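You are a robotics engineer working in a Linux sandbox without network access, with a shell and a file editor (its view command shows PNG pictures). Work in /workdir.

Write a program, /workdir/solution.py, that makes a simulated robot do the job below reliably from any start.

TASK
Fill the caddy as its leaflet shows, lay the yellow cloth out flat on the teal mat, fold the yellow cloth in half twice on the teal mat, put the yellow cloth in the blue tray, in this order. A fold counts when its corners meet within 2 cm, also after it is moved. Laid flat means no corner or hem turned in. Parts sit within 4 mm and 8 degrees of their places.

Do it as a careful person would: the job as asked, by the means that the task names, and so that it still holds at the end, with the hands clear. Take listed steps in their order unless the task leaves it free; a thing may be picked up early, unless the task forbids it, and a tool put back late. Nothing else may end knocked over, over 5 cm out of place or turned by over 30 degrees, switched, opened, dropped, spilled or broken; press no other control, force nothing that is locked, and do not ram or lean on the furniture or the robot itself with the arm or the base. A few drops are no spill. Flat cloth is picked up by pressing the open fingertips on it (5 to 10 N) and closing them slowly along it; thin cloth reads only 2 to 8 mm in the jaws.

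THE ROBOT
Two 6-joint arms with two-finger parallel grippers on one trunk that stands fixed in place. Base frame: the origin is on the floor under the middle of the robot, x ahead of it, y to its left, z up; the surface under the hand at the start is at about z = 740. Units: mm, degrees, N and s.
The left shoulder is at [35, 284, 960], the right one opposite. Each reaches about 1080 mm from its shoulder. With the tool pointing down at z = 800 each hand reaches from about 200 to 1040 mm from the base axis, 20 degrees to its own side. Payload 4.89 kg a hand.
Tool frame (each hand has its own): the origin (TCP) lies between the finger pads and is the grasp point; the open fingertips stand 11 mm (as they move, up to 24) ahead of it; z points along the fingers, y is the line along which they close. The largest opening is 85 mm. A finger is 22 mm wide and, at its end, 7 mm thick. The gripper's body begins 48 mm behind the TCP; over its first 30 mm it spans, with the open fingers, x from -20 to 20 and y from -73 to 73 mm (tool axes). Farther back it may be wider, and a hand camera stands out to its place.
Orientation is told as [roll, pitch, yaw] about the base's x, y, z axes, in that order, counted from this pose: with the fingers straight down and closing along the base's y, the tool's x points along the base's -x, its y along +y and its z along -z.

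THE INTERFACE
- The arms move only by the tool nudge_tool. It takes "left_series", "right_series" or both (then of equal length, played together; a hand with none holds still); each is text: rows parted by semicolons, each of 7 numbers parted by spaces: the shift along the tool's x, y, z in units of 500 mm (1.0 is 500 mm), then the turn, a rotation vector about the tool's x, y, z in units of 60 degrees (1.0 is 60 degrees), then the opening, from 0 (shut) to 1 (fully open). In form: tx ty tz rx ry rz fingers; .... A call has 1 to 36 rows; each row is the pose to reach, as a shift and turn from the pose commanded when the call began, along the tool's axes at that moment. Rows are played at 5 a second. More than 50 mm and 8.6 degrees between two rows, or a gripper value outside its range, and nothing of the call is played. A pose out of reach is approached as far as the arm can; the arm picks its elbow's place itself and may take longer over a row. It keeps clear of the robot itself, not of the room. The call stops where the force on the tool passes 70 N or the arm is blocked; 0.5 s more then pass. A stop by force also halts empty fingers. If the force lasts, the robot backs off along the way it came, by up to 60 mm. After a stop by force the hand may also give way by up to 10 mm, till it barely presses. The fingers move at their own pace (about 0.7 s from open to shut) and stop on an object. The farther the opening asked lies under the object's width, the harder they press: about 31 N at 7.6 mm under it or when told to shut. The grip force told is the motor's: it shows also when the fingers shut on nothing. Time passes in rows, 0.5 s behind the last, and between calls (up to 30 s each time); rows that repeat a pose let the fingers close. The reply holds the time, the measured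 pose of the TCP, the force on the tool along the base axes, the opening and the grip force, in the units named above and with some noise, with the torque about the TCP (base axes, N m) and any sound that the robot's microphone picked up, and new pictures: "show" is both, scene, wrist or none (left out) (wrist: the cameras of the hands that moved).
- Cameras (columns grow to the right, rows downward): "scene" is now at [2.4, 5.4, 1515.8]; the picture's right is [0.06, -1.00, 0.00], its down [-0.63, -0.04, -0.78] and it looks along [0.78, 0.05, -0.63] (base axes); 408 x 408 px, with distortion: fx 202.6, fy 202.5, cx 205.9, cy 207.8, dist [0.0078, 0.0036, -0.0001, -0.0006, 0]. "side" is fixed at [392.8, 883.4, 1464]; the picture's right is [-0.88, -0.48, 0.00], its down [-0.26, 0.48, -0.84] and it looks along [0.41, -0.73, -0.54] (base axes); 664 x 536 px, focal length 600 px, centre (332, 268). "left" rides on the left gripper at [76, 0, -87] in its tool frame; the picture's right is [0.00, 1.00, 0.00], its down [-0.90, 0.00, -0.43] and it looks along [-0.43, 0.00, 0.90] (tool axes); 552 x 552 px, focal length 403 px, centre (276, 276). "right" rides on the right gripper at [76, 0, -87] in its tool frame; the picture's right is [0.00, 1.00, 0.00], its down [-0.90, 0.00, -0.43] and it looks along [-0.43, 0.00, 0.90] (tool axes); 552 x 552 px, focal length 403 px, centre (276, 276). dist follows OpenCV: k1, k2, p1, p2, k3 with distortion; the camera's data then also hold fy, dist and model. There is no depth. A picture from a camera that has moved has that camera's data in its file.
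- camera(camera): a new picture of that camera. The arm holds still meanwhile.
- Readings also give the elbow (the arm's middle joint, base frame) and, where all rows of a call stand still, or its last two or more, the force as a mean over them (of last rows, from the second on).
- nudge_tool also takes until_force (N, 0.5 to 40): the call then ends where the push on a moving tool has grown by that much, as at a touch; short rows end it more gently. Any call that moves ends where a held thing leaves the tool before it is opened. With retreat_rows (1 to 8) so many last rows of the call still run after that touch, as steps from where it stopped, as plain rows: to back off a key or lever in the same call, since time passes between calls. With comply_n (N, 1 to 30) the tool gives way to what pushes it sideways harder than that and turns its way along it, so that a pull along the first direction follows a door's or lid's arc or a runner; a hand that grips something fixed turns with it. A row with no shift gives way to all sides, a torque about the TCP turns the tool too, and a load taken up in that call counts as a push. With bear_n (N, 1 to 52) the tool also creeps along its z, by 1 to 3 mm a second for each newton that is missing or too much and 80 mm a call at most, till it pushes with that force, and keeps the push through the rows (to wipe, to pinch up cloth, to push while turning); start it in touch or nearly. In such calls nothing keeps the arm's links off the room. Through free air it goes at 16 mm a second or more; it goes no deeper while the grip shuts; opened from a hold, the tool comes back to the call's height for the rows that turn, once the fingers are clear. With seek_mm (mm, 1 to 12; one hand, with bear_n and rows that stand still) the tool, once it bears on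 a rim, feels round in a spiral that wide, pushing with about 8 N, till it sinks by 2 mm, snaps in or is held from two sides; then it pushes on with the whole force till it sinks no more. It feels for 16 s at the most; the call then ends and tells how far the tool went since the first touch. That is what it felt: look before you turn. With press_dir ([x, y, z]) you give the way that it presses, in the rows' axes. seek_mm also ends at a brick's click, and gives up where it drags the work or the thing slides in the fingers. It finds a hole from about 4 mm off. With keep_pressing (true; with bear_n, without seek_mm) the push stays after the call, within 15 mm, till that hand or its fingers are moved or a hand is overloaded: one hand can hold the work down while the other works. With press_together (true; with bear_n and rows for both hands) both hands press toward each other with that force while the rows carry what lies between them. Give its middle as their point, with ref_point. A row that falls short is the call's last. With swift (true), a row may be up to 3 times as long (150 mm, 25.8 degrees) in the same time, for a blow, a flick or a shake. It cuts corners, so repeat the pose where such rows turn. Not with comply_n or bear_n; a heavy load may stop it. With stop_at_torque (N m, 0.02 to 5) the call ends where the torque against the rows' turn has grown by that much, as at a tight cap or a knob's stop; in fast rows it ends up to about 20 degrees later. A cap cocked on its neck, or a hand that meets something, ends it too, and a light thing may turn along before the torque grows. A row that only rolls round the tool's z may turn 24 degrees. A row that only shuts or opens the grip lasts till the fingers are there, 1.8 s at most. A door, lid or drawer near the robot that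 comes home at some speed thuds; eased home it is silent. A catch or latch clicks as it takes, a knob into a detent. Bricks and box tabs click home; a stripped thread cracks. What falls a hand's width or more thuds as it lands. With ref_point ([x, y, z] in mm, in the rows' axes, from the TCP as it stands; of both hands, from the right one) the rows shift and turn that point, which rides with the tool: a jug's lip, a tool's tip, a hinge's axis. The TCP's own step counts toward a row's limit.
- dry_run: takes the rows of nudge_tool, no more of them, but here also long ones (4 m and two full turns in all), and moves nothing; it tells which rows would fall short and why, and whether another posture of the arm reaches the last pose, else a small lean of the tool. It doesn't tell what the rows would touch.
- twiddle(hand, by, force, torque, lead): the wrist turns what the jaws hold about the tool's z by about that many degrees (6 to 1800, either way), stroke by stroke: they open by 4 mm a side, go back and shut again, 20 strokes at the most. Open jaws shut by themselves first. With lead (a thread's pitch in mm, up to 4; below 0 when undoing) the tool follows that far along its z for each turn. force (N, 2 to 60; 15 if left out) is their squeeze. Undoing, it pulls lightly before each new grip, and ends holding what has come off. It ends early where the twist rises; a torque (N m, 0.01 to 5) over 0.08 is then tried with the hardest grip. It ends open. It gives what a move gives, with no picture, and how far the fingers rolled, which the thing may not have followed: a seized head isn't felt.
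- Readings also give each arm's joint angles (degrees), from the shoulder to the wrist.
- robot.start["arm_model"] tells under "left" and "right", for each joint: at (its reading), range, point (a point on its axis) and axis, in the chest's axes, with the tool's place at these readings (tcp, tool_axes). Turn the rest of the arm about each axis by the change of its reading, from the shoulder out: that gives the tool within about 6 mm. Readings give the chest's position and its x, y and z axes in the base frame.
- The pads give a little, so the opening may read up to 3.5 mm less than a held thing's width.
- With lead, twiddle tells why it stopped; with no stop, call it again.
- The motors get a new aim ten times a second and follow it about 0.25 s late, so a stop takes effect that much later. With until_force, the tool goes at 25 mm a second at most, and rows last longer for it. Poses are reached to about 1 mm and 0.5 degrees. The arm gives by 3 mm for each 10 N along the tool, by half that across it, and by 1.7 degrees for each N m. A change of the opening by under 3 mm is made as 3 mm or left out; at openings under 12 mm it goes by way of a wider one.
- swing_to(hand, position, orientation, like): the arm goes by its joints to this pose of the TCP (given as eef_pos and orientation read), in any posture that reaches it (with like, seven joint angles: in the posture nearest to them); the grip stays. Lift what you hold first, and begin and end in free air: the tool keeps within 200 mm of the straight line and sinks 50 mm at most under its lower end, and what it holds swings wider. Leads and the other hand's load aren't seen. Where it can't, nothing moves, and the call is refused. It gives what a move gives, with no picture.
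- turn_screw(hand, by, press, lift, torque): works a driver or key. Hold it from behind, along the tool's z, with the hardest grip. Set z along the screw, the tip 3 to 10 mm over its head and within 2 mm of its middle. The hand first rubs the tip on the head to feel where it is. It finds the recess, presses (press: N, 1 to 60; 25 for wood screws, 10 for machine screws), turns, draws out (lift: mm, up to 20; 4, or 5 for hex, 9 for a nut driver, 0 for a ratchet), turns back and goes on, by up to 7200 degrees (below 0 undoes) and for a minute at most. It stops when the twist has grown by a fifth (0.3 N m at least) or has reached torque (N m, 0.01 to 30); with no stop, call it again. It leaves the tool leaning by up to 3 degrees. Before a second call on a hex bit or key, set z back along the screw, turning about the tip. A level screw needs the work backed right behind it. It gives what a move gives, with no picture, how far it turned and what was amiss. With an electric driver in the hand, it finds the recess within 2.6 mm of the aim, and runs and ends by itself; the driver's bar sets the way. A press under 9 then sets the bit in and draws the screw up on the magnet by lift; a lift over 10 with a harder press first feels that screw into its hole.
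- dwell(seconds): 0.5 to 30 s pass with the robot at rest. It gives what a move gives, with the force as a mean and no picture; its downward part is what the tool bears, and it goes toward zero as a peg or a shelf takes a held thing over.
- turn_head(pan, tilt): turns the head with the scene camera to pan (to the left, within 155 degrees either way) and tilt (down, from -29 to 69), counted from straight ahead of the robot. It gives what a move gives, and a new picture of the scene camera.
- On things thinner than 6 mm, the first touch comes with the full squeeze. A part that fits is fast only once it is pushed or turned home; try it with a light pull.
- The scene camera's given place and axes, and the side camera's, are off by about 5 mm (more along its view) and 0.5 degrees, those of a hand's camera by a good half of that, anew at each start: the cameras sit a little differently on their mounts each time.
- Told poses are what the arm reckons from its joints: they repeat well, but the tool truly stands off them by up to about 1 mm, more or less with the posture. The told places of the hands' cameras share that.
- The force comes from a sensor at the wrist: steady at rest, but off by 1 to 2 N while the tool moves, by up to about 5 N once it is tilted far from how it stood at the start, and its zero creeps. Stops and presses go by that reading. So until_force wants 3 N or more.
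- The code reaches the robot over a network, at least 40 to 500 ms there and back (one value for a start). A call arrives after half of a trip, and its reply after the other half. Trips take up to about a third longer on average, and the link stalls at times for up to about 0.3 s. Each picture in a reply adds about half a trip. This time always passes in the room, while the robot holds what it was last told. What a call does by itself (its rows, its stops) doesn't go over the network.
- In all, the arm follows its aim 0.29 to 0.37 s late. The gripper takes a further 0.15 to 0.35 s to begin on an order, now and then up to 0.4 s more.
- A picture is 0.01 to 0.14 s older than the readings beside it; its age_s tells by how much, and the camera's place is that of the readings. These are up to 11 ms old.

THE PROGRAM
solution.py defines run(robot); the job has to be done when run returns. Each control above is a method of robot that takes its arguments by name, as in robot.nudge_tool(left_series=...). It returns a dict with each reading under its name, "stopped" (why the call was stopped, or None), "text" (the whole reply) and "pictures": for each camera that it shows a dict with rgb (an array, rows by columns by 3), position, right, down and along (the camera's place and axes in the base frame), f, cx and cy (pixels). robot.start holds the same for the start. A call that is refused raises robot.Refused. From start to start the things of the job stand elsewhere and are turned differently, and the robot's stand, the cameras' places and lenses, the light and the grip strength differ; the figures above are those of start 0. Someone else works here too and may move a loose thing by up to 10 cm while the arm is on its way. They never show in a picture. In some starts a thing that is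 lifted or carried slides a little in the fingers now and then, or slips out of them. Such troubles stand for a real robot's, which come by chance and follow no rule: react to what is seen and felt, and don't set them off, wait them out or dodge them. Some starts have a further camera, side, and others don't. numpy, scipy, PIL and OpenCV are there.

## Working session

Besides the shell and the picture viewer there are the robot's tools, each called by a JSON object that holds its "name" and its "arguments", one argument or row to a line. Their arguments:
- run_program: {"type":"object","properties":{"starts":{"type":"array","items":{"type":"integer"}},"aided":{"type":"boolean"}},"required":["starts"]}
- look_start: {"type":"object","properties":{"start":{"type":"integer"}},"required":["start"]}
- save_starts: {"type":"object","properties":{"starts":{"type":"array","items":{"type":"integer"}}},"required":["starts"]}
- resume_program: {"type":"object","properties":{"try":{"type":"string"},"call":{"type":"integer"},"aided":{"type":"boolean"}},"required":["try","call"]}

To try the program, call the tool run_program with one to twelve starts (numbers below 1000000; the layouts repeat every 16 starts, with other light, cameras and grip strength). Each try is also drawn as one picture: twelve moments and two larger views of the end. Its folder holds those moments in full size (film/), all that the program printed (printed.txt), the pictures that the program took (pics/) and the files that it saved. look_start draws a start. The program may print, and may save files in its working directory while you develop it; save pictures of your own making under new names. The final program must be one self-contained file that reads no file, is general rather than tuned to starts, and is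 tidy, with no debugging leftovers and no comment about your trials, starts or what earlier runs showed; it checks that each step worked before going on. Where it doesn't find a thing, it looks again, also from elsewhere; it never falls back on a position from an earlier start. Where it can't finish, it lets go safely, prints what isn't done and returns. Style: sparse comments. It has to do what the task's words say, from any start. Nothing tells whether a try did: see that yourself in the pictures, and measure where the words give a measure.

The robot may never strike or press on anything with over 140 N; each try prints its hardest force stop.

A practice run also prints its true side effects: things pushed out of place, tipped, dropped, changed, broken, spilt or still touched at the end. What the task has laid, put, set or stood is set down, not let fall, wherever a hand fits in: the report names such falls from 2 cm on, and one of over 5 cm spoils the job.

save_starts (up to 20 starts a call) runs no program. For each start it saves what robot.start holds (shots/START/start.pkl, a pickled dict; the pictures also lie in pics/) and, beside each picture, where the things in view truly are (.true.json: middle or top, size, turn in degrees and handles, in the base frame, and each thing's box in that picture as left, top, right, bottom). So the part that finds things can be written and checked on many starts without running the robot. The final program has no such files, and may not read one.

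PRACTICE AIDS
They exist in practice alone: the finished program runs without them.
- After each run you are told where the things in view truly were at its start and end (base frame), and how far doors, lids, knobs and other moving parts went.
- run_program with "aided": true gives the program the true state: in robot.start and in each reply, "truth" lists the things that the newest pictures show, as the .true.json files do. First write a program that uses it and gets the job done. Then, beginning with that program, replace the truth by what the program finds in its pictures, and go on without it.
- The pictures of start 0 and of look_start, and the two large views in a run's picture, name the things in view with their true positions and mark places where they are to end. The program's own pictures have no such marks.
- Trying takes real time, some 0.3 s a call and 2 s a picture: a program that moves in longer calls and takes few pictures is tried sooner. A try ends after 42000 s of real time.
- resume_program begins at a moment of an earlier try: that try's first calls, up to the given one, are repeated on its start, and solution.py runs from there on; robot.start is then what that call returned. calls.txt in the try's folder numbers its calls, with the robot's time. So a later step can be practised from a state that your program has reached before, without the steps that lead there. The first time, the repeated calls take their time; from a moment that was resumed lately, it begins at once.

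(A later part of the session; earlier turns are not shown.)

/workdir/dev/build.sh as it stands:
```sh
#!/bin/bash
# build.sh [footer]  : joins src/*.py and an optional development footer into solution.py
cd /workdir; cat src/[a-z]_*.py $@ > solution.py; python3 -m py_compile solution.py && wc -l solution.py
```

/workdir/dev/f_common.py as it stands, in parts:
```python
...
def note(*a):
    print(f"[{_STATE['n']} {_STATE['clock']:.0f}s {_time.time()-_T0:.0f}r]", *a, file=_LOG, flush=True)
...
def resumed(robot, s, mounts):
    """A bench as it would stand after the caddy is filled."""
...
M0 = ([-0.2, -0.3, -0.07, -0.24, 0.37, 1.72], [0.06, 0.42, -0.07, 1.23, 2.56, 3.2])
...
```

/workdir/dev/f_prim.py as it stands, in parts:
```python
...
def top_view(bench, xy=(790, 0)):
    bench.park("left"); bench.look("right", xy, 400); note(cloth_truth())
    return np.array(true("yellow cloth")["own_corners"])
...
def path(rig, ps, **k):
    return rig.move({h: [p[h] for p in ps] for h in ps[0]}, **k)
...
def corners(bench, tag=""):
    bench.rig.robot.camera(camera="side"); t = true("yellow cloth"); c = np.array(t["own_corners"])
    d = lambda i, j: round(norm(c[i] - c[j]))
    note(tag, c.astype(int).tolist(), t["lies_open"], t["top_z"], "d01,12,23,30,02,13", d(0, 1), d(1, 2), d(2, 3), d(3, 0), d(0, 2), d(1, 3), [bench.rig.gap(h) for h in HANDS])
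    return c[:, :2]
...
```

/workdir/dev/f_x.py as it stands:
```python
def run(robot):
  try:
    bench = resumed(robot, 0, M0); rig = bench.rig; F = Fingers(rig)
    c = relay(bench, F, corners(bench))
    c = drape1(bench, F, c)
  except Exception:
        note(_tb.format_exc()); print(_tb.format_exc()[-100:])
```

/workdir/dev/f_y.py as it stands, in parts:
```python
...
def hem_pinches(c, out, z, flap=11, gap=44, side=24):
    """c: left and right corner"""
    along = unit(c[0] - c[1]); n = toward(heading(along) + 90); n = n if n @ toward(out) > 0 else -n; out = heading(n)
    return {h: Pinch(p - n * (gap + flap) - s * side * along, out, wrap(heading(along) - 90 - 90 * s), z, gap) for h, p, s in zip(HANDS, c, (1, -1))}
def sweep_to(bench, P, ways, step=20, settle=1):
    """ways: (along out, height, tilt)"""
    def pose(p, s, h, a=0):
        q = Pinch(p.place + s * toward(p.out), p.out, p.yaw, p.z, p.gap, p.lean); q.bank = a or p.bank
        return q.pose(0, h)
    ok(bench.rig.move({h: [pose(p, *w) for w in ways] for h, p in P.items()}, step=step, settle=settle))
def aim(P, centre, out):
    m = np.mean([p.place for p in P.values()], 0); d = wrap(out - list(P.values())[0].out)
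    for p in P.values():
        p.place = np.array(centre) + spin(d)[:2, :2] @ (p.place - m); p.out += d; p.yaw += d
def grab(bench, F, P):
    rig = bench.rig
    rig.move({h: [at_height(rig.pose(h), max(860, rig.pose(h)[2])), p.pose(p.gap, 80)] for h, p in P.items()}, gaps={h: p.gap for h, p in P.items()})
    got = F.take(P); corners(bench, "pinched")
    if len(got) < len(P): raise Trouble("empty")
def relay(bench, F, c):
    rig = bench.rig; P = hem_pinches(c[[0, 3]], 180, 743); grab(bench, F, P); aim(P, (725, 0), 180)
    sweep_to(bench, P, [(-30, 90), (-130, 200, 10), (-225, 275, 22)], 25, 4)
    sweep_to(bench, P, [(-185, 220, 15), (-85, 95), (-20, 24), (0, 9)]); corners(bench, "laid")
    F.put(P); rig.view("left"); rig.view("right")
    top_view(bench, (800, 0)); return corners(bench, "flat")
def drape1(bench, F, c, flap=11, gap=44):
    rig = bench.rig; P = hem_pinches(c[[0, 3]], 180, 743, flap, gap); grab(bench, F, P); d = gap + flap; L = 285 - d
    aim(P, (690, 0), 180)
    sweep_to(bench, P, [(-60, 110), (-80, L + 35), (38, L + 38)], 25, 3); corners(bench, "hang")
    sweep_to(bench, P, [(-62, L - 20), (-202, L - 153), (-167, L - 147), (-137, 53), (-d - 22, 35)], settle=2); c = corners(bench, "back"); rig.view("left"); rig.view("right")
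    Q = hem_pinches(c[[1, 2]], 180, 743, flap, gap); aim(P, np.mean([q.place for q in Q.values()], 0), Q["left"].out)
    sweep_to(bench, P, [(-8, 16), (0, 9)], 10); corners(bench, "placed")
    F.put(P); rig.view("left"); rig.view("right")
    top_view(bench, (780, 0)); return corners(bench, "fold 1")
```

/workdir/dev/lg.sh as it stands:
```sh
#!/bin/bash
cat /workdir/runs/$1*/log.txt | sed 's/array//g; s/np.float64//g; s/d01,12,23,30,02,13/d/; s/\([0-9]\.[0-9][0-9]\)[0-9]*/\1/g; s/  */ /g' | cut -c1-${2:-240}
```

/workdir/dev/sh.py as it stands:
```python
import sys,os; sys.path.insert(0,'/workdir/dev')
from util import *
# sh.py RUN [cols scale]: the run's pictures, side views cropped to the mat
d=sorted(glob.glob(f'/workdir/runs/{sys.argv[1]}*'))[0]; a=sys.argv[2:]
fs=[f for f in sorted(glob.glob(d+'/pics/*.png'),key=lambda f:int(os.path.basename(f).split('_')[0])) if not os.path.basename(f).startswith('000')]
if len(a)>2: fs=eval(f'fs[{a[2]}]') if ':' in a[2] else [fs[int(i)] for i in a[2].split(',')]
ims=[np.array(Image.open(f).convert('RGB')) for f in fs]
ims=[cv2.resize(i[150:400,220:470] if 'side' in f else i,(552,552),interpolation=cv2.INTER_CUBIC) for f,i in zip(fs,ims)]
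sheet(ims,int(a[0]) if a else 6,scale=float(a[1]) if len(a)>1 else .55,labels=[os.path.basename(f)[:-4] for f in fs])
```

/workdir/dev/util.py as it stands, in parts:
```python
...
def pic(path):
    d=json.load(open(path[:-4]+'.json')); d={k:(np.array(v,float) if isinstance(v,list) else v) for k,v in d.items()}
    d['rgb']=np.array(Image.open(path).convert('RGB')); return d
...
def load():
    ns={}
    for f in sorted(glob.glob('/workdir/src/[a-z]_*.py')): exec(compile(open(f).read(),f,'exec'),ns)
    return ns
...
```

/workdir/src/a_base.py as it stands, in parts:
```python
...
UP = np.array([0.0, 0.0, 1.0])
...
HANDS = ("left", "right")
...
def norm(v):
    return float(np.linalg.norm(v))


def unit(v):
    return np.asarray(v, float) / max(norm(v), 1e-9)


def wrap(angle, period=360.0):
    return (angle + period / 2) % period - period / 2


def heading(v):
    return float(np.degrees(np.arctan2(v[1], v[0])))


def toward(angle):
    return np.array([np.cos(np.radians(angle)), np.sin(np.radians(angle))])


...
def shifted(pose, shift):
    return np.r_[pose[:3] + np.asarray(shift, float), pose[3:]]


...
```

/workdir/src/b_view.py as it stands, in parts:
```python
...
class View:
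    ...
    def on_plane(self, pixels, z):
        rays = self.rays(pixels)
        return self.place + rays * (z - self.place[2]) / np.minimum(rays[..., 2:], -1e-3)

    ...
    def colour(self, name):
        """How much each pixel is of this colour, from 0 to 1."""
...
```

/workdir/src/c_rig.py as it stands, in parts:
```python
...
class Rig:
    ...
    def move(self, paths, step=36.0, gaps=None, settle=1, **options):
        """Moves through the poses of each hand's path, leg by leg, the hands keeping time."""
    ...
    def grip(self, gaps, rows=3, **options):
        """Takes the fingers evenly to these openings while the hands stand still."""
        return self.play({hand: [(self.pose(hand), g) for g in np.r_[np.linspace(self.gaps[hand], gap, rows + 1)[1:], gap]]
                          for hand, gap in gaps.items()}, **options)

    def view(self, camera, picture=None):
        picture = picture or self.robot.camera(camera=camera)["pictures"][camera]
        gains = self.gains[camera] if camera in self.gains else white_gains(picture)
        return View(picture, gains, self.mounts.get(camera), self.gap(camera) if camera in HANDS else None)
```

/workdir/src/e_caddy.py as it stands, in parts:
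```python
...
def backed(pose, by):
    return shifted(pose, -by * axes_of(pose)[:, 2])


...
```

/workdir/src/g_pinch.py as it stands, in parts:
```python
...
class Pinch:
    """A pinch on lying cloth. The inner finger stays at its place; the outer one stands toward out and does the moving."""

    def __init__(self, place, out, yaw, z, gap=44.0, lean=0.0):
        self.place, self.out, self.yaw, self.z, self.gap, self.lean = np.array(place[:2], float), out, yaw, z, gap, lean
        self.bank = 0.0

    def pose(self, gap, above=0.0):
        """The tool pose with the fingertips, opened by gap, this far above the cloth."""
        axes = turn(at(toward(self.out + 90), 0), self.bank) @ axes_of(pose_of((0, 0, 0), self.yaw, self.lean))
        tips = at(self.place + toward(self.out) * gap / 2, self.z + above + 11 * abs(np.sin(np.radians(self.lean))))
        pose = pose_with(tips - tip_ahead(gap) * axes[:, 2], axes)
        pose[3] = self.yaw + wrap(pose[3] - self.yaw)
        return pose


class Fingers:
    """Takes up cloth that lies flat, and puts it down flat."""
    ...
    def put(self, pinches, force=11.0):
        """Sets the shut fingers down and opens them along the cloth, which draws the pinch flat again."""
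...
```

View /workdir/out/m.png

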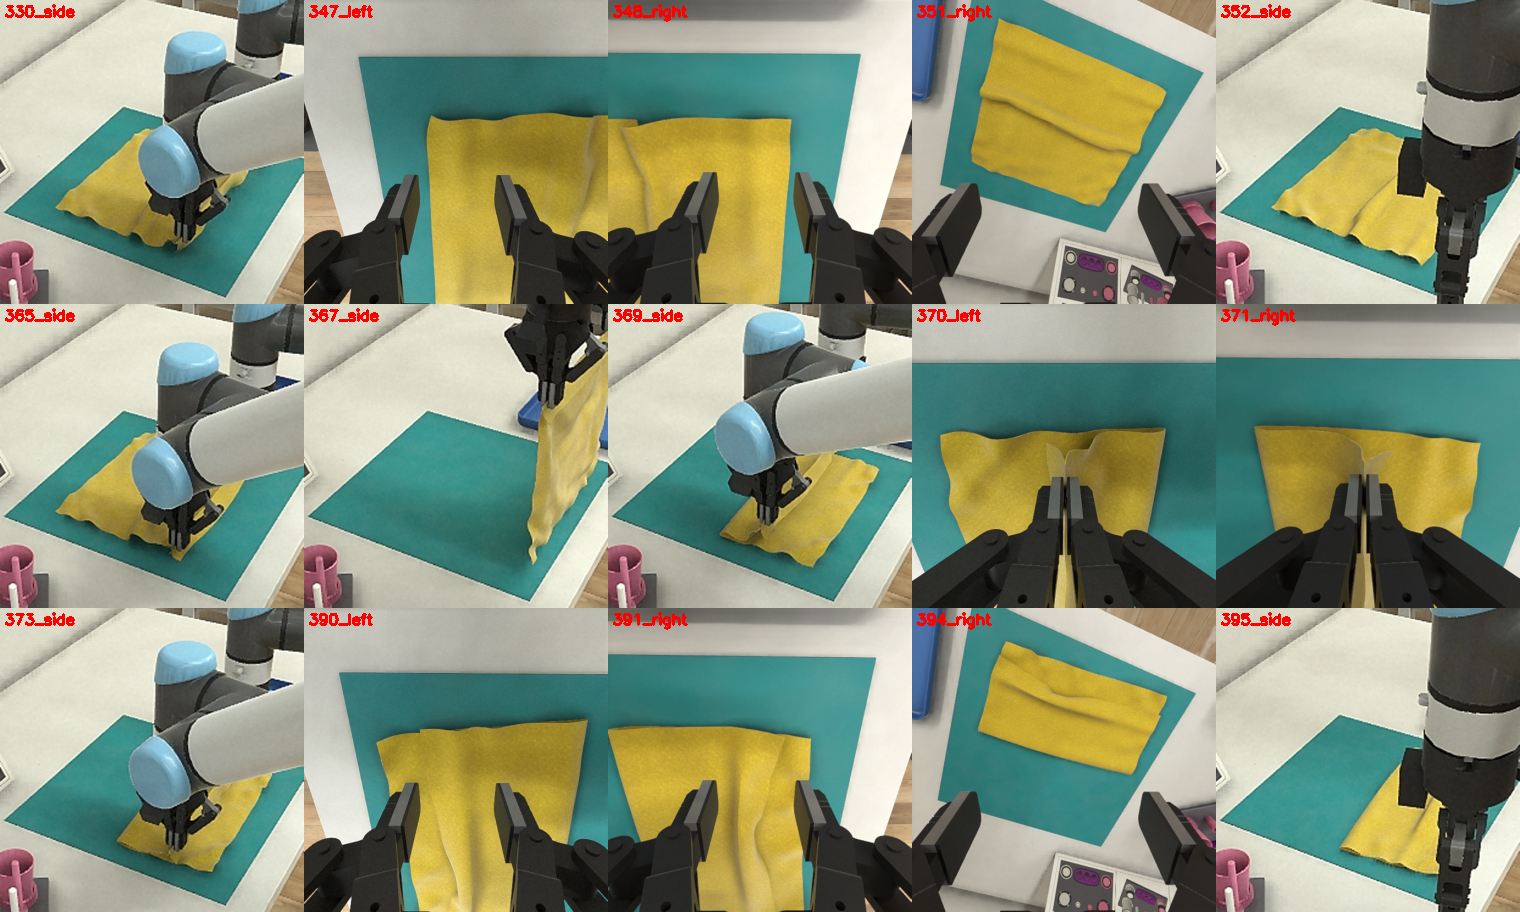

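```bash
cd /workdir && python3 - <<'E'
s=open('dev/f_y.py').read()
s=s[:s.index('def relay')]+'''def relay(bench, F, c):
    rig = bench.rig; P = hem_pinches(c[[0, 3]], 180, 743); grab(bench, F, P); aim(P, (705, 0), 180)
    sweep_to(bench, P, [(-50, 90), (-150, 200, 10), (-262, 250, 20)], 25, 4); corners(bench, "hang")
    sweep_to(bench, P, [(-120, 110, 8), (0, 9)], 16); corners(bench, "laid")
    F.put(P); rig.view("left"); rig.view("right")
    top_view(bench, (800, 0)); return corners(bench, "flat")
def arc(R, angles, half=143): return [(-half + (R + 55) * 0 + R * np.sin(np.radians(a)), R * np.cos(np.radians(a))) for a in angles]
def drape1(bench, F, c, flap=11, gap=44):
    rig = bench.rig; P = hem_pinches(c[[0, 3]], 180, 743, flap, gap); grab(bench, F, P); d = gap + flap; L = 288 - d; R = 143 - d
    aim(P, (690, 0), 180)
    sweep_to(bench, P, [(-40, 110), (-40, L + 20), (38, L + 20)], 25, 3); corners(bench, "hang")
    sweep_to(bench, P, [(-165, R + 2)] + arc(R, (0, 18, 36)), 16, settle=2); c = corners(bench, "back"); rig.view("left"); rig.view("right")
    Q = hem_pinches(c[[1, 2]], 180, 743, flap, gap); aim(P, np.mean([q.place for q in Q.values()], 0), Q["left"].out)
    sweep_to(bench, P, arc(R - 1, (50, 62, 74), R) + [(0, 9)], 10); corners(bench, "placed")
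    F.put(P); rig.view("left"); rig.view("right")
    top_view(bench, (780, 0)); return corners(bench, "fold 1")
def drape2(bench, F, c, flap=14, gap=44, h="right"):
    rig = bench.rig; d = gap + flap; L = 288 - d; R = 141 - d
    a, b = (c[0] + c[1]) / 2, (c[2] + c[3]) / 2; out = heading(b - a); u = toward(out); w = toward(out + 90)
    edge = min(c[2] @ u, c[3] @ u)
    P = {h: Pinch(u * (edge - d) + w * (b @ w + 72), out, out + 90, 744, gap)}; grab(bench, F, P); rig.view(h)
    aim(P, (780, -72), -90)
    sweep_to(bench, P, [(-20, 110), (-40, L + 25), (38, L + 25)], 25, 3); corners(bench, "hang"); rig.view(h)
    sweep_to(bench, P, [(-165, R + 2)] + arc(R, (0, 18, 36)), 16, settle=2); c = corners(bench, "back"); rig.view(h)
    aim(P, (c[0] + c[1]) / 2 + (72, d), -90)
    sweep_to(bench, P, arc(R - 1, (50, 62, 74), R) + [(0, 12)], 10); corners(bench, "placed"); rig.view(h); P[h].z = 746
    F.put(P); rig.view(h)
    top_view(bench, (780, 0)); return corners(bench, "fold 2")
'''
open('dev/f_y.py','w').write(s)
s=open('dev/f_x.py').read().replace("    c = drape1(bench, F, c)\n","    c = drape1(bench, F, c)\n    c = drape2(bench, F, c)\n"); open('dev/f_x.py','w').write(s)
E
dev/build.sh dev/f_common.py dev/f_prim.py dev/f_y.py dev/f_x.py
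```

```text
1488 solution.py
```

{"name": "resume_program", "arguments": {
  "try": "021_start0",
  "call": 261,
  "aided": true
}}

```text
start 0: the program ran to its end; ended at 834 s after 108 calls; force stops 0; side effects: none; picture: runs/030_start0/film.png
truly, at the start (base frame, mm): pouring caddy middle [871.0, 415.0, 762.0], turned 125.0 degrees; three-well mould middle [823.0, -18.0, 750.0], turned 68.0 degrees; pink silicone cup middle [654.0, -118.0, 773.0], turned -98.0 degrees; pink mica pot middle [838.0, 134.0, 762.0], turned 105.0 degrees; pink stirring rod middle [633.0, 283.0, 800.0], turned 4.0 degrees; white silicone cup middle [962.0, 85.0, 773.0], turned 92.0 degrees; white mica pot middle [765.0, 91.0, 762.0], turned -23.0 degrees; white stirring rod middle [629.0, 339.0, 800.0], turned 4.0 degrees; yellow cloth middle [979.0, -329.0, 760.0], its own corners [[910.0, -360.0, 743.0], [994.0, -433.0, 750.0], [1000.0, -312.0, 784.0], [946.0, -191.0, 741.0]], 27% lying open; teal mat top [820.0, 0.0, 742.0], turned -90.0 degrees; pour tray top [730.0, -335.0, 744.0], turned -90.0 degrees; rod block middle [631.0, 311.0, 757.0], turned -86.0 degrees; blue tray middle [730.0, -335.0, 751.0], turned -90.0 degrees
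truly, at the end (base frame, mm): pouring caddy middle [872.0, 413.0, 762.0], turned 125.0 degrees; three-well mould middle [909.0, 440.0, 760.0], turned 125.0 degrees; pink silicone cup middle [882.0, 325.0, 783.0], turned -74.0 degrees; pink mica pot middle [959.0, 369.0, 772.0], turned 103.0 degrees; pink stirring rod middle [844.0, 365.0, 807.0], turned 56.0 degrees; white silicone cup middle [792.0, 454.0, 783.0], turned 78.0 degrees; white mica pot middle [862.0, 511.0, 772.0], turned -18.0 degrees; white stirring rod middle [818.0, 404.0, 807.0], turned 18.0 degrees; yellow cloth middle [803.0, -35.0, 751.0], its own corners [[711.0, -77.0, 748.0], [781.0, -66.0, 742.0], [747.0, -64.0, 747.0], [796.0, -85.0, 753.0]], 26% lying open; teal mat top [820.0, 0.0, 742.0], turned -90.0 degrees; pour tray top [730.0, -335.0, 744.0], turned -90.0 degrees; rod block middle [631.0, 311.0, 757.0], turned -86.0 degrees; blue tray middle [730.0, -335.0, 751.0], turned -90.0 degrees
```

```bash
cd /workdir && dev/lg.sh 030 200 | grep -v -E "press|, \{\}"; python3 dev/sh.py 030 6 0.5 4:
```

```text
[1 0s 2r] [[683, 164, 743], [962, 162, 743], [962, -116, 743], [676, -127, 749]] 0.94 753.0 d 279 278 286 291 395 407 [56.4, 56.1]
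[9 657s 44r] closed [(2.0, 7.8, (8.2)), (6.1, 13.2, (10.5))]
[10 660s 53r] taken [(2.0, 7.6, (0.6)), (2.0, 30.5, (3.19))]
[11 660s 55r] pinched [[723, 163, 743], [965, 160, 743], [963, -119, 743], [717, -128, 743]] 0.84 762.0 d 242 279 246 291 370 380 [2.0, 2.0]
[13 664s 79r] hang [[968, 147, 977], [986, 141, 748], [978, -139, 750], [956, -146, 979]] 0.11 1007.0 d 230 280 230 293 365 370 [2.0, 2.0]
[15 670s 106r] laid [[714, 146, 743], [921, 109, 743], [901, -135, 743], [693, -147, 744]] 0.79 769.0 d 210 245 208 294 338 343 [2.0, 2.0]
[27 692s 190r] put [(44.9, ((7.79), (-0.15))), (45.2, ((9.0), (-0.13)))]
[34 702s 202r] flat [[704, 136, 743], [912, 99, 743], [880, -146, 743], [640, -145, 747]] 0.88 767.0 d 211 247 240 288 332 365 [85.3, 85.3]
[44 725s 248r] closed [(2.4, 5.4, (10.2)), (2.0, 10.0, (10.1))]
[45 727s 259r] taken [(2.4, 5.0, (3.0)), (2.0, 10.0, (3.8))]
[46 727s 261r] pinched [[749, 125, 742], [909, 98, 743], [873, -147, 743], [677, -149, 743]] 0.73 768.0 d 162 248 196 283 299 339 [2.4, 2.0]
[48 732s 285r] hang [[641, 147, 971], [636, 162, 815], [636, -95, 757], [633, -137, 989]] 0.13 1010.0 d 157 263 236 285 323 346 [2.4, 2.0]
[50 738s 315r] back [[771, 146, 790], [728, 168, 761], [668, -94, 746], [762, -137, 810]] 0.47 831.0 d 56 269 122 284 265 311 [2.4, 2.0]
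[54 742s 337r] placed [[781, 164, 745], [726, 169, 761], [669, -94, 747], [702, -109, 746]] 0.47 772.0 d 57 269 36 284 281 279 [2.4, 2.0]
[66 764s 462r] put [(45.2, ((10.7), (-0.15))), (44.9, ((8.70), (-0.08)))]
[73 774s 477r] fold 1 [[747, 171, 747], [710, 169, 766], [657, -90, 744], [674, -103, 749]] 0.5 766.0 d 42 265 22 284 276 275 [85.3, 85.3]
[79 789s 521r] closed [(2.7, 3.6, (7.60))]
[80 791s 534r] taken [(1.7, 30.5, (2.3))]
[81 791s 535r] pinched [[747, 168, 747], [708, 170, 765], [689, -95, 745], [704, -98, 749]] 0.43 776.0 d 43 266 16 269 269 269 [85.3, 1.7]
[84 796s 555r] hang [[764, -129, 764], [784, -64, 764], [798, -174, 825], [726, -149, 977]] 0.13 1011.0 d 68 127 170 217 83 237 [85.3, 1.7]
[87 802s 583r] back [[733, -88, 748], [780, -55, 748], [754, -63, 758], [726, -8, 784]] 0.25 825.0 d 57 29 67 88 34 80 [85.3, 1.7]
[90 806s 599r] placed [[718, -79, 750], [781, -57, 748], [752, -62, 752], [806, -62, 761]] 0.25 783.0 d 67 30 55 90 38 29 [85.3, 1.7]
[103 828s 729r] put [(45.2, ((8.3), (-0.09)))]
[108 834s 741r] fold 2 [[711, -77, 748], [781, -66, 742], [747, -64, 747], [796, -85, 753]] 0.26 781.0 d 71 34 54 86 38 27 [85.3, 85.3]
```

View /workdir/out/m.png

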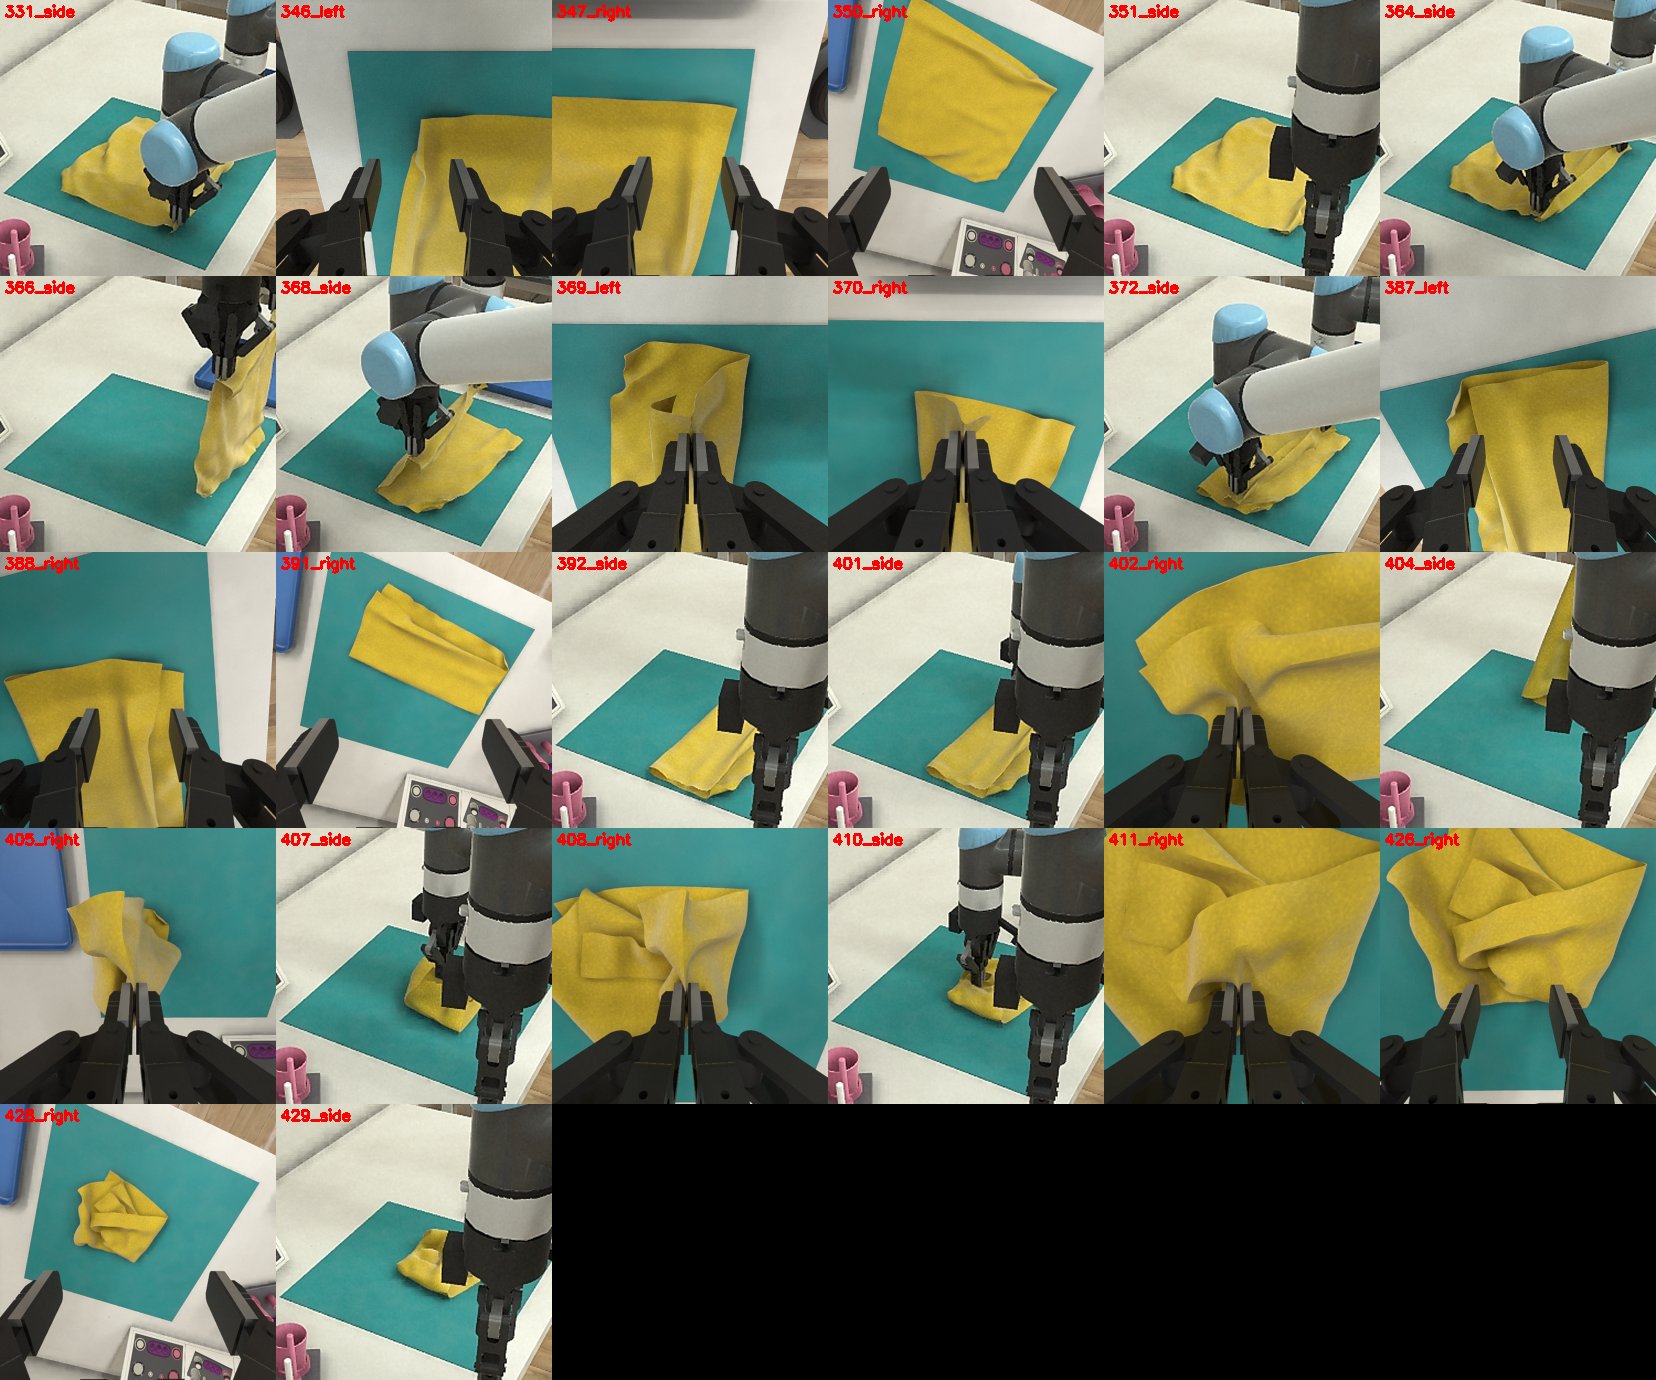

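```bash
cd /workdir && python3 - <<'E'
s=open('src/g_pinch.py').read()
s=s.replace('''    """A pinch on lying cloth. The inner finger stays at its place; the outer one stands toward out and does the moving."""

    def __init__(self, place, out, yaw, z, gap=44.0, lean=0.0):
        self.place, self.out, self.yaw, self.z, self.gap, self.lean = np.array(place[:2], float), out, yaw, z, gap, lean
        self.bank = 0.0
''','''    """A pinch on lying cloth, which shuts at place. Unless it is even, only the finger toward out moves."""

    def __init__(self, place, out, yaw, z, gap=44.0, lean=0.0, even=False):
        self.place, self.out, self.yaw, self.z, self.gap, self.lean = np.array(place[:2], float), out, yaw, z, gap, lean
        self.bank, self.even = 0.0, even
''').replace("toward(self.out) * gap / 2, self.z","toward(self.out) * gap / 2 * (not self.even), self.z")
open('src/g_pinch.py','w').write(s)
s=open('dev/f_y.py').read()
a=s.index('def relay'); b=s.index('def arc')
s=s[:a]+'''def relay(bench, F, c):
    rig = bench.rig; P = hem_pinches(c[[0, 3]], 180, 743); grab(bench, F, P); aim(P, (700, 0), 180); L = 232
    sweep_to(bench, P, [(-70, 90), (-150, 200, 8), (-170, L + 45, 12), (-262, L + 45, 22), (-265, L + 14, 22)], 25, 4); corners(bench, "hang")
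    sweep_to(bench, P, [(-210, L - 20, 12), (-100, 110, -10), (0, 14, -28)], 16); corners(bench, "laid")
    sweep_to(bench, P, [(0, 6, -28), (0, 4)], 4); corners(bench, "upright")
    F.put(P); rig.view("left"); rig.view("right")
    top_view(bench, (800, 0)); return corners(bench, "flat")
def let_go(bench, P, s, h, bank):
    rig = bench.rig
    rig.grip({k: 18 for k in P}, rows=1)
    rig.move({k: [backed(rig.pose(k), 35), shifted(backed(rig.pose(k), 45), 50 * UP)] for k in P}, step=10)
def crease1(bench, F, c, gap=44, side=24):
    rig = bench.rig; m = np.array([(c[0] + c[1]) / 2, (c[3] + c[2]) / 2]); along = unit(m[0] - m[1]); out = heading(along) + 90
    P = {h: Pinch(p - s * side * along, out, wrap(heading(along) - 90 - 90 * s), 743, gap, even=True) for h, p, s in zip(HANDS, m, (1, -1))}
    grab(bench, F, P); L = 145 - gap / 2
    sweep_to(bench, P, [(0, 60), (0, L + 45)], 16, 2); corners(bench, "hang"); rig.view("left"); rig.view("right")
    aim(P, (715, 0), 180)
    sweep_to(bench, P, [(-215, L + 45, 15), (-215, L + 18, 15), (-115, L - 22, 25), (0, 8, 45)], 16, 2); corners(bench, "laid"); rig.view("left"); rig.view("right")
    let_go(bench, P, 0, 8, 45)
    top_view(bench, (780, 0)); return corners(bench, "fold 1")
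def crease2(bench, F, c, gap=60, h="right", half=72):
    rig = bench.rig; a, b = (c[0] + c[1]) / 2, (c[2] + c[3]) / 2; out = heading(b - a)
    P = {h: Pinch((a + b) / 2 - half * toward(out + 90), out, out + 90, 744, gap, even=True)}
    grab(bench, F, P); L = 145 - gap / 2; rig.view(h)
    sweep_to(bench, P, [(0, 60), (0, L + 55)], 16, 2); corners(bench, "hang"); rig.view(h)
    aim(P, (770, -70), -90)
    sweep_to(bench, P, [(-225, L + 55, 15), (-225, L + 28, 15), (-115, L - 15, 25), (0, 9, 45)], 16, 2); corners(bench, "laid"); rig.view(h)
    let_go(bench, P, 0, 8, 45)
    top_view(bench, (780, 0)); return corners(bench, "fold 2")
'''+s[b:]
open('dev/f_y.py','w').write(s)
E
cat > dev/f_x.py <<'E'
def run(robot):
  try:
    bench = resumed(robot, 0, M0); rig = bench.rig; F = Fingers(rig)
    c = relay(bench, F, corners(bench))
    if min(norm(c[0] - c[1]), norm(c[2] - c[3])) < 268: return
    c = crease1(bench, F, c)
    if max(norm(c[0] - c[1]), norm(c[2] - c[3])) > 30: return
    c = crease2(bench, F, c)
  except Exception:
        note(_tb.format_exc()); print(_tb.format_exc()[-100:])
E
dev/build.sh dev/f_common.py dev/f_prim.py dev/f_y.py dev/f_x.py
```

```text
1513 solution.py
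```

{"name": "resume_program", "arguments": {
  "try": "021_start0",
  "call": 261,
  "aided": true
}}

```text
start 0: the program ran to its end; ended at 805 s after 82 calls; force stops 0; side effects: none; picture: runs/031_start0/film.png
truly, at the start (base frame, mm): pouring caddy middle [871.0, 415.0, 762.0], turned 125.0 degrees; three-well mould middle [823.0, -18.0, 750.0], turned 68.0 degrees; pink silicone cup middle [654.0, -118.0, 773.0], turned -98.0 degrees; pink mica pot middle [838.0, 134.0, 762.0], turned 105.0 degrees; pink stirring rod middle [633.0, 283.0, 800.0], turned 4.0 degrees; white silicone cup middle [962.0, 85.0, 773.0], turned 92.0 degrees; white mica pot middle [765.0, 91.0, 762.0], turned -23.0 degrees; white stirring rod middle [629.0, 339.0, 800.0], turned 4.0 degrees; yellow cloth middle [979.0, -329.0, 760.0], its own corners [[910.0, -360.0, 743.0], [994.0, -433.0, 750.0], [1000.0, -312.0, 784.0], [946.0, -191.0, 741.0]], 27% lying open; teal mat top [820.0, 0.0, 742.0], turned -90.0 degrees; pour tray top [730.0, -335.0, 744.0], turned -90.0 degrees; rod block middle [631.0, 311.0, 757.0], turned -86.0 degrees; blue tray middle [730.0, -335.0, 751.0], turned -90.0 degrees
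truly, at the end (base frame, mm): pouring caddy middle [872.0, 413.0, 762.0], turned 125.0 degrees; three-well mould middle [909.0, 440.0, 760.0], turned 125.0 degrees; pink silicone cup middle [882.0, 325.0, 783.0], turned -74.0 degrees; pink mica pot middle [959.0, 369.0, 772.0], turned 103.0 degrees; pink stirring rod middle [844.0, 365.0, 807.0], turned 56.0 degrees; white silicone cup middle [792.0, 454.0, 783.0], turned 78.0 degrees; white mica pot middle [862.0, 511.0, 772.0], turned -18.0 degrees; white stirring rod middle [818.0, 404.0, 807.0], turned 18.0 degrees; yellow cloth middle [775.0, -22.0, 745.0], its own corners [[841.0, 51.0, 747.0], [837.0, 47.0, 748.0], [842.0, 36.0, 743.0], [841.0, 53.0, 746.0]], 25% lying open; teal mat top [820.0, 0.0, 742.0], turned -90.0 degrees; pour tray top [730.0, -335.0, 744.0], turned -90.0 degrees; rod block middle [631.0, 311.0, 757.0], turned -86.0 degrees; blue tray middle [730.0, -335.0, 751.0], turned -90.0 degrees
```

```bash
cd /workdir && dev/lg.sh 031 200 | grep -v -E "press|, \{\}"; python3 dev/sh.py 031 6 0.5 3:
```

```text
[1 0s 1r] [[683, 164, 743], [962, 162, 743], [962, -116, 743], [676, -127, 749]] 0.94 753.0 d 279 278 286 291 395 407 [56.4, 56.1]
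[9 658s 50r] closed [(2.0, 9.3, (10.3)), (6.1, 12.7, (9.9))]
[10 660s 62r] taken [(2.0, 9.0, (2.6)), (2.0, 30.7, (3.9))]
[11 660s 64r] pinched [[723, 163, 743], [966, 160, 743], [963, -120, 743], [717, -128, 743]] 0.84 762.0 d 243 280 246 291 371 381 [2.0, 2.0]
[13 665s 97r] hang [[967, 148, 972], [965, 140, 743], [965, -138, 746], [951, -142, 975]] 0.1 1002.0 d 229 278 229 290 365 365 [2.0, 2.0]
[15 671s 129r] laid [[691, 144, 745], [945, 144, 743], [943, -140, 743], [684, -146, 758]] 0.88 772.0 d 254 284 260 290 380 390 [2.0, 2.0]
[17 674s 144r] upright [[685, 146, 743], [945, 144, 743], [943, -140, 743], [686, -146, 743]] 0.9 765.0 d 260 284 257 292 385 389 [2.0, 2.0]
[29 696s 255r] put [(44.5, ((9.1), (-0.11))), (44.9, ((9.8), (-0.00)))]
[36 706s 269r] flat [[658, 146, 743], [944, 143, 743], [940, -140, 743], [652, -146, 746]] 0.98 752.0 d 286 283 288 292 402 411 [85.3, 85.3]
[46 732s 353r] closed [(2.0, 30.8, (8.3)), (2.0, 30.7, (7.79))]
[47 734s 365r] taken [(2.0, 30.7, (1.9)), (2.0, 30.8, (2.4))]
[48 734s 366r] pinched [[675, 147, 743], [927, 143, 743], [921, -142, 743], [671, -148, 747]] 0.86 767.0 d 252 285 250 295 380 388 [2.0, 2.0]
[50 737s 387r] hang [[796, 145, 779], [797, 141, 784], [797, -140, 781], [783, -146, 778]] 0.08 925.0 d 6 281 16 291 285 287 [2.0, 2.0]
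[54 745s 426r] laid [[845, 144, 743], [842, 142, 744], [841, -142, 750], [844, -150, 743]] 0.5 761.0 d 4 284 11 294 286 292 [2.0, 2.0]
[62 760s 451r] fold 1 [[845, 144, 743], [842, 142, 744], [842, -142, 750], [844, -150, 743]] 0.52 754.0 d 4 284 11 294 286 292 [85.3, 84.7]
[68 783s 525r] closed [(3.1, 12.8, (7.0))]
[69 785s 537r] taken [(3.1, 12.9, (2.5))]
[70 785s 539r] pinched [[844, 117, 743], [841, 116, 744], [841, -112, 750], [844, -121, 743]] 0.41 774.0 d 3 228 12 238 229 237 [85.3, 3.1]
[73 789s 559r] hang [[839, 4, 790], [838, 5, 795], [836, -22, 799], [839, -13, 791]] 0.07 941.0 d 5 27 12 17 28 18 [85.3, 3.1]
[76 796s 607r] laid [[841, 51, 747], [837, 48, 748], [842, 36, 743], [841, 52, 746]] 0.24 773.0 d 5 14 16 1 16 6 [85.3, 2.7]
[82 805s 627r] fold 2 [[841, 51, 747], [837, 47, 748], [842, 36, 743], [841, 53, 746]] 0.25 758.0 d 6 13 17 2 16 7 [85.3, 85.3]
```

View /workdir/out/m.png

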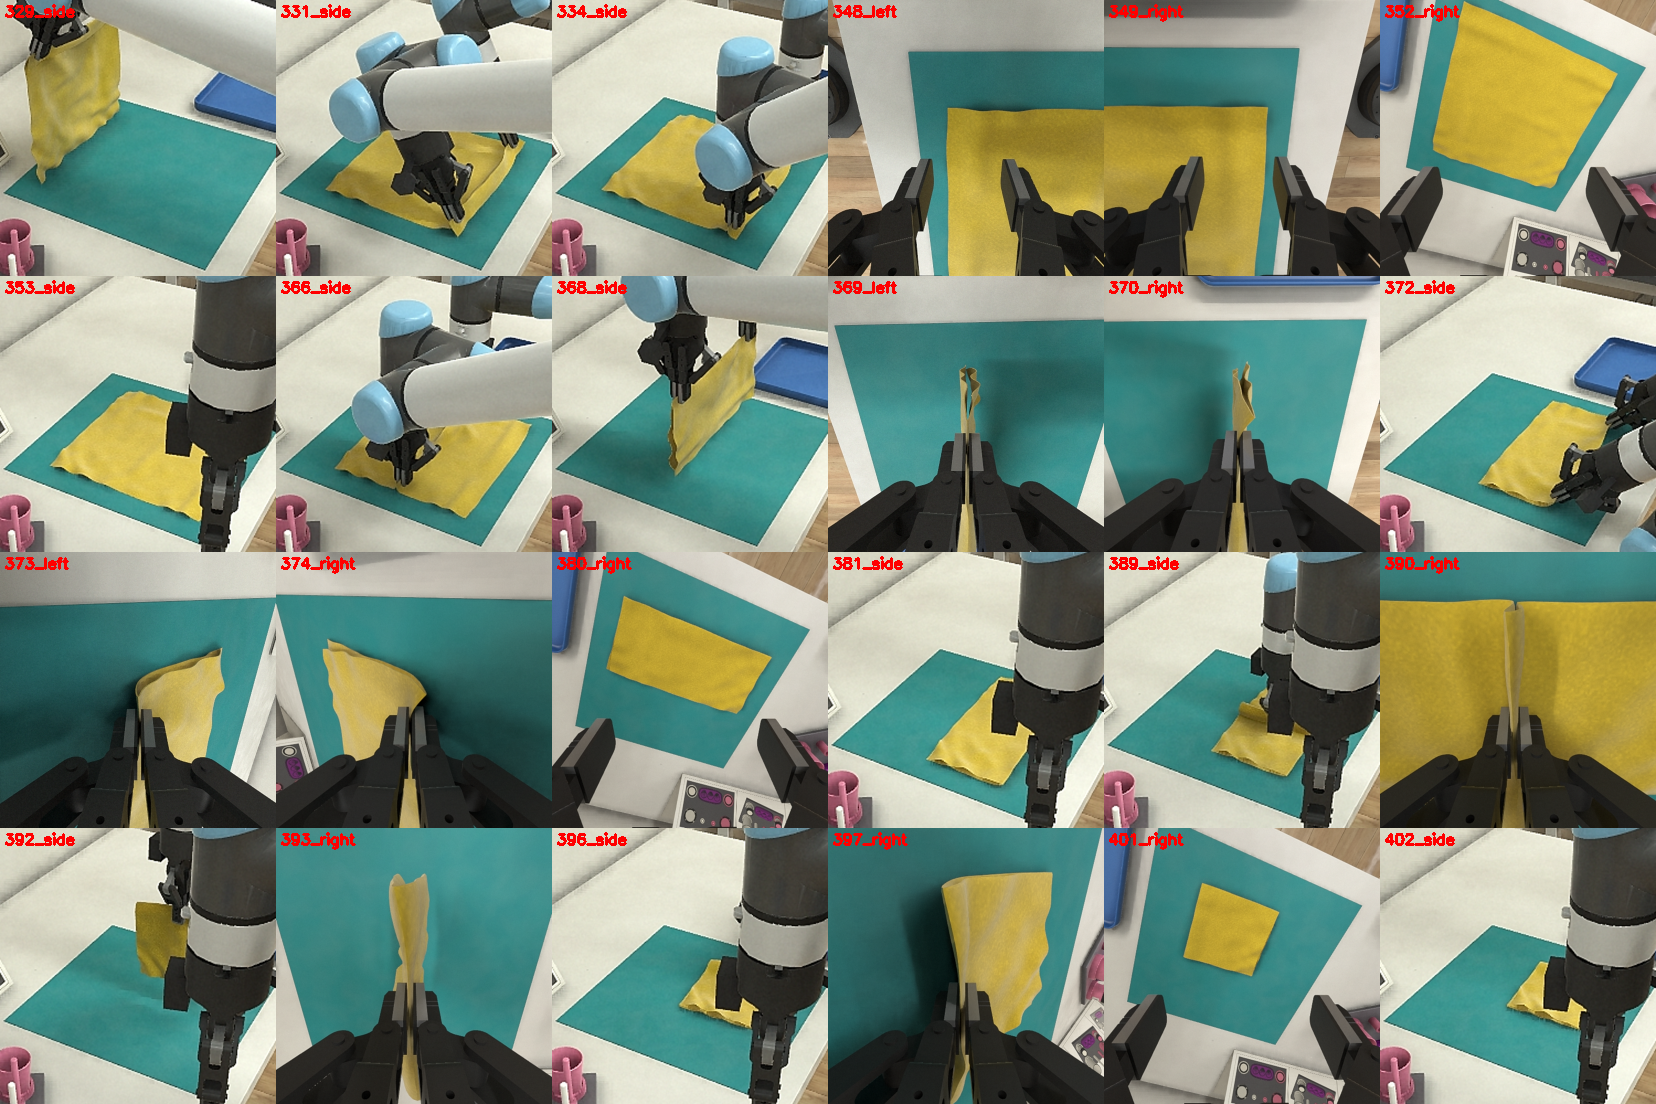

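```bash
cd /workdir && tail -2 runs/031_start0/calls.txt | cut -c1-150 && cat >> dev/f_y.py <<'E'
def to_tray(bench, F, c, gap=54, flap=10, h="right", half=71):
    rig = bench.rig; m = c.mean(0); d = gap + flap; L = 143 - d
    P = {h: Pinch((m[0] - half, -95 + d), -90, 0, 747, gap)}
    grab(bench, F, P); rig.view(h)
    sweep_to(bench, P, [(-25, 40), (-50, L + 45)], 16, 2); corners(bench, "hang"); rig.view(h)
    aim(P, bench.tray[:2] + (0, d - 72), -90); P[h].z = 749
    sweep_to(bench, P, [(-L - 28, L + 50), (-L - 28, L + 8), (-L + 15, L - 18, -10), (0, 14, -25)], 14, 2); corners(bench, "laid"); rig.view(h)
    sweep_to(bench, P, [(0, 6, -25), (0, 4)], 4)
    F.put(P); rig.view(h)
    top_view(bench, bench.tray[:2]); return corners(bench, "tray")
E
cat > dev/f_x.py <<'E'
def run(robot):
  try:
    bench = resumed(robot, 0, M0); rig = bench.rig; F = Fingers(rig)
    rig.view("right"); c = corners(bench)
    to_tray(bench, F, c)
  except Exception:
        note(_tb.format_exc()); print(_tb.format_exc()[-100:])
E
python3 - <<'E'
import sys; sys.path.insert(0,'/workdir/dev')
from util import *
N=load(); f=sorted(glob.glob('runs/031_start0/pics/401_right.png'))[0]; v=N['View'](pic(f),(1,1,1),np.array([0.06, 0.42, -0.07, 1.23, 2.56, 3.2]),85)
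m=(v.colour('yellow')>.5).astype(np.uint8); c=max(cv2.findContours(m,0,1)[0],key=len)[:,0]; p=v.on_plane(c,747)[:,:2]; print(cv2.boxPoints(cv2.minAreaRect(p.astype(np.float32))))
E
dev/build.sh dev/f_common.py dev/f_prim.py dev/f_y.py dev/f_x.py
```

```text
342 804.9 s camera
343 805.1 s camera
[[ 696.89166    48.13738 ]
 [ 701.94464  -100.79129 ]
 [ 852.23346   -95.6922  ]
 [ 847.1805     53.236465]]
1520 solution.py
```

{"name": "resume_program", "arguments": {
  "try": "031_start0",
  "call": 343,
  "aided": true
}}

```text
start 0: the program ran to its end; ended at 868 s after 37 calls; force stops 0; side effects: none; picture: runs/032_start0/film.png
truly, at the start (base frame, mm): pouring caddy middle [871.0, 415.0, 762.0], turned 125.0 degrees; three-well mould middle [823.0, -18.0, 750.0], turned 68.0 degrees; pink silicone cup middle [654.0, -118.0, 773.0], turned -98.0 degrees; pink mica pot middle [838.0, 134.0, 762.0], turned 105.0 degrees; pink stirring rod middle [633.0, 283.0, 800.0], turned 4.0 degrees; white silicone cup middle [962.0, 85.0, 773.0], turned 92.0 degrees; white mica pot middle [765.0, 91.0, 762.0], turned -23.0 degrees; white stirring rod middle [629.0, 339.0, 800.0], turned 4.0 degrees; yellow cloth middle [979.0, -329.0, 760.0], its own corners [[910.0, -360.0, 743.0], [994.0, -433.0, 750.0], [1000.0, -312.0, 784.0], [946.0, -191.0, 741.0]], 27% lying open; teal mat top [820.0, 0.0, 742.0], turned -90.0 degrees; pour tray top [730.0, -335.0, 744.0], turned -90.0 degrees; rod block middle [631.0, 311.0, 757.0], turned -86.0 degrees; blue tray middle [730.0, -335.0, 751.0], turned -90.0 degrees
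truly, at the end (base frame, mm): pouring caddy middle [872.0, 413.0, 762.0], turned 125.0 degrees; three-well mould middle [909.0, 440.0, 760.0], turned 125.0 degrees; pink silicone cup middle [882.0, 325.0, 783.0], turned -74.0 degrees; pink mica pot middle [959.0, 369.0, 772.0], turned 103.0 degrees; pink stirring rod middle [844.0, 365.0, 807.0], turned 56.0 degrees; white silicone cup middle [792.0, 454.0, 783.0], turned 78.0 degrees; white mica pot middle [862.0, 511.0, 772.0], turned -18.0 degrees; white stirring rod middle [818.0, 404.0, 807.0], turned 18.0 degrees; yellow cloth middle [734.0, -314.0, 752.0], its own corners [[811.0, -264.0, 745.0], [802.0, -265.0, 747.0], [764.0, -222.0, 768.0], [803.0, -263.0, 745.0]], 24% lying open; teal mat top [820.0, 0.0, 742.0], turned -90.0 degrees; pour tray top [730.0, -335.0, 744.0], turned -90.0 degrees; rod block middle [631.0, 311.0, 757.0], turned -86.0 degrees; blue tray middle [730.0, -335.0, 751.0], turned -90.0 degrees
```

```bash
cd /workdir && dev/lg.sh 032 200 | grep -v -E ", \{\}"; python3 dev/sh.py 032 5 0.55 -10:
```

```text
[2 0s 521r] [[841, 51, 747], [837, 47, 748], [842, 36, 743], [841, 53, 746]] 0.25 758.0 d 6 13 17 2 16 7 [85.3, 85.3]
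[5 813s 531r] press right 1.8 -0.0 0.0 746.7
[6 814s 535r] press right 6.3 0.14 0.0 746.7
[7 816s 539r] press right 6.7 0.17 -0.14 746.7
[8 817s 545r] press right 7.7 0.20 -0.31 746.7
[9 819s 551r] press right 7.7 0.16 -0.52 746.7
[11 825s 590r] closed [(12.2, 30.9, (9.5))]
[12 827s 609r] taken [(12.2, 30.6, (4.5))]
[13 827s 610r] pinched [[842, 63, 746], [838, 59, 748], [843, 48, 743], [842, 65, 745]] 0.22 767.0 d 6 13 17 2 15 8 [85.3, 12.2]
[16 830s 626r] hang [[837, 34, 775], [836, 34, 783], [811, 23, 743], [837, 26, 775]] 0.11 883.0 d 8 48 41 8 43 11 [85.3, 12.2]
[19 839s 666r] laid [[810, -262, 748], [803, -263, 749], [763, -217, 773], [802, -260, 748]] 0.22 783.0 d 7 66 63 8 70 3 [85.3, 12.2]
[23 845s 707r] press right 3.0 -0.06 -0.68 747.5
[24 846s 719r] press right 7.3 -0.01 -0.68 747.5
[25 848s 732r] press right 8.5 0.05 -0.68 747.5
[26 849s 745r] press right 10.1 -0.03 -0.68 747.5
[27 853s 762r] press right 8.9 -0.10 -0.68 747.5
[28 854s 768r] press right 9.1 -0.08 -0.58 747.5
[29 856s 775r] press right 10.3 -0.10 -0.49 747.5
[30 857s 783r] press right 10.6 -0.04 -0.38 747.5
[31 858s 788r] press right 10.5 0.0 -0.34 747.5
[32 862s 802r] put [(55.1, ((11.20), (-0.26)))]
[37 868s 810r] tray [[811, -264, 745], [802, -265, 747], [764, -222, 768], [803, -263, 745]] 0.24 772.0 d 9 61 61 8 67 3 [85.3, 85.3]
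```

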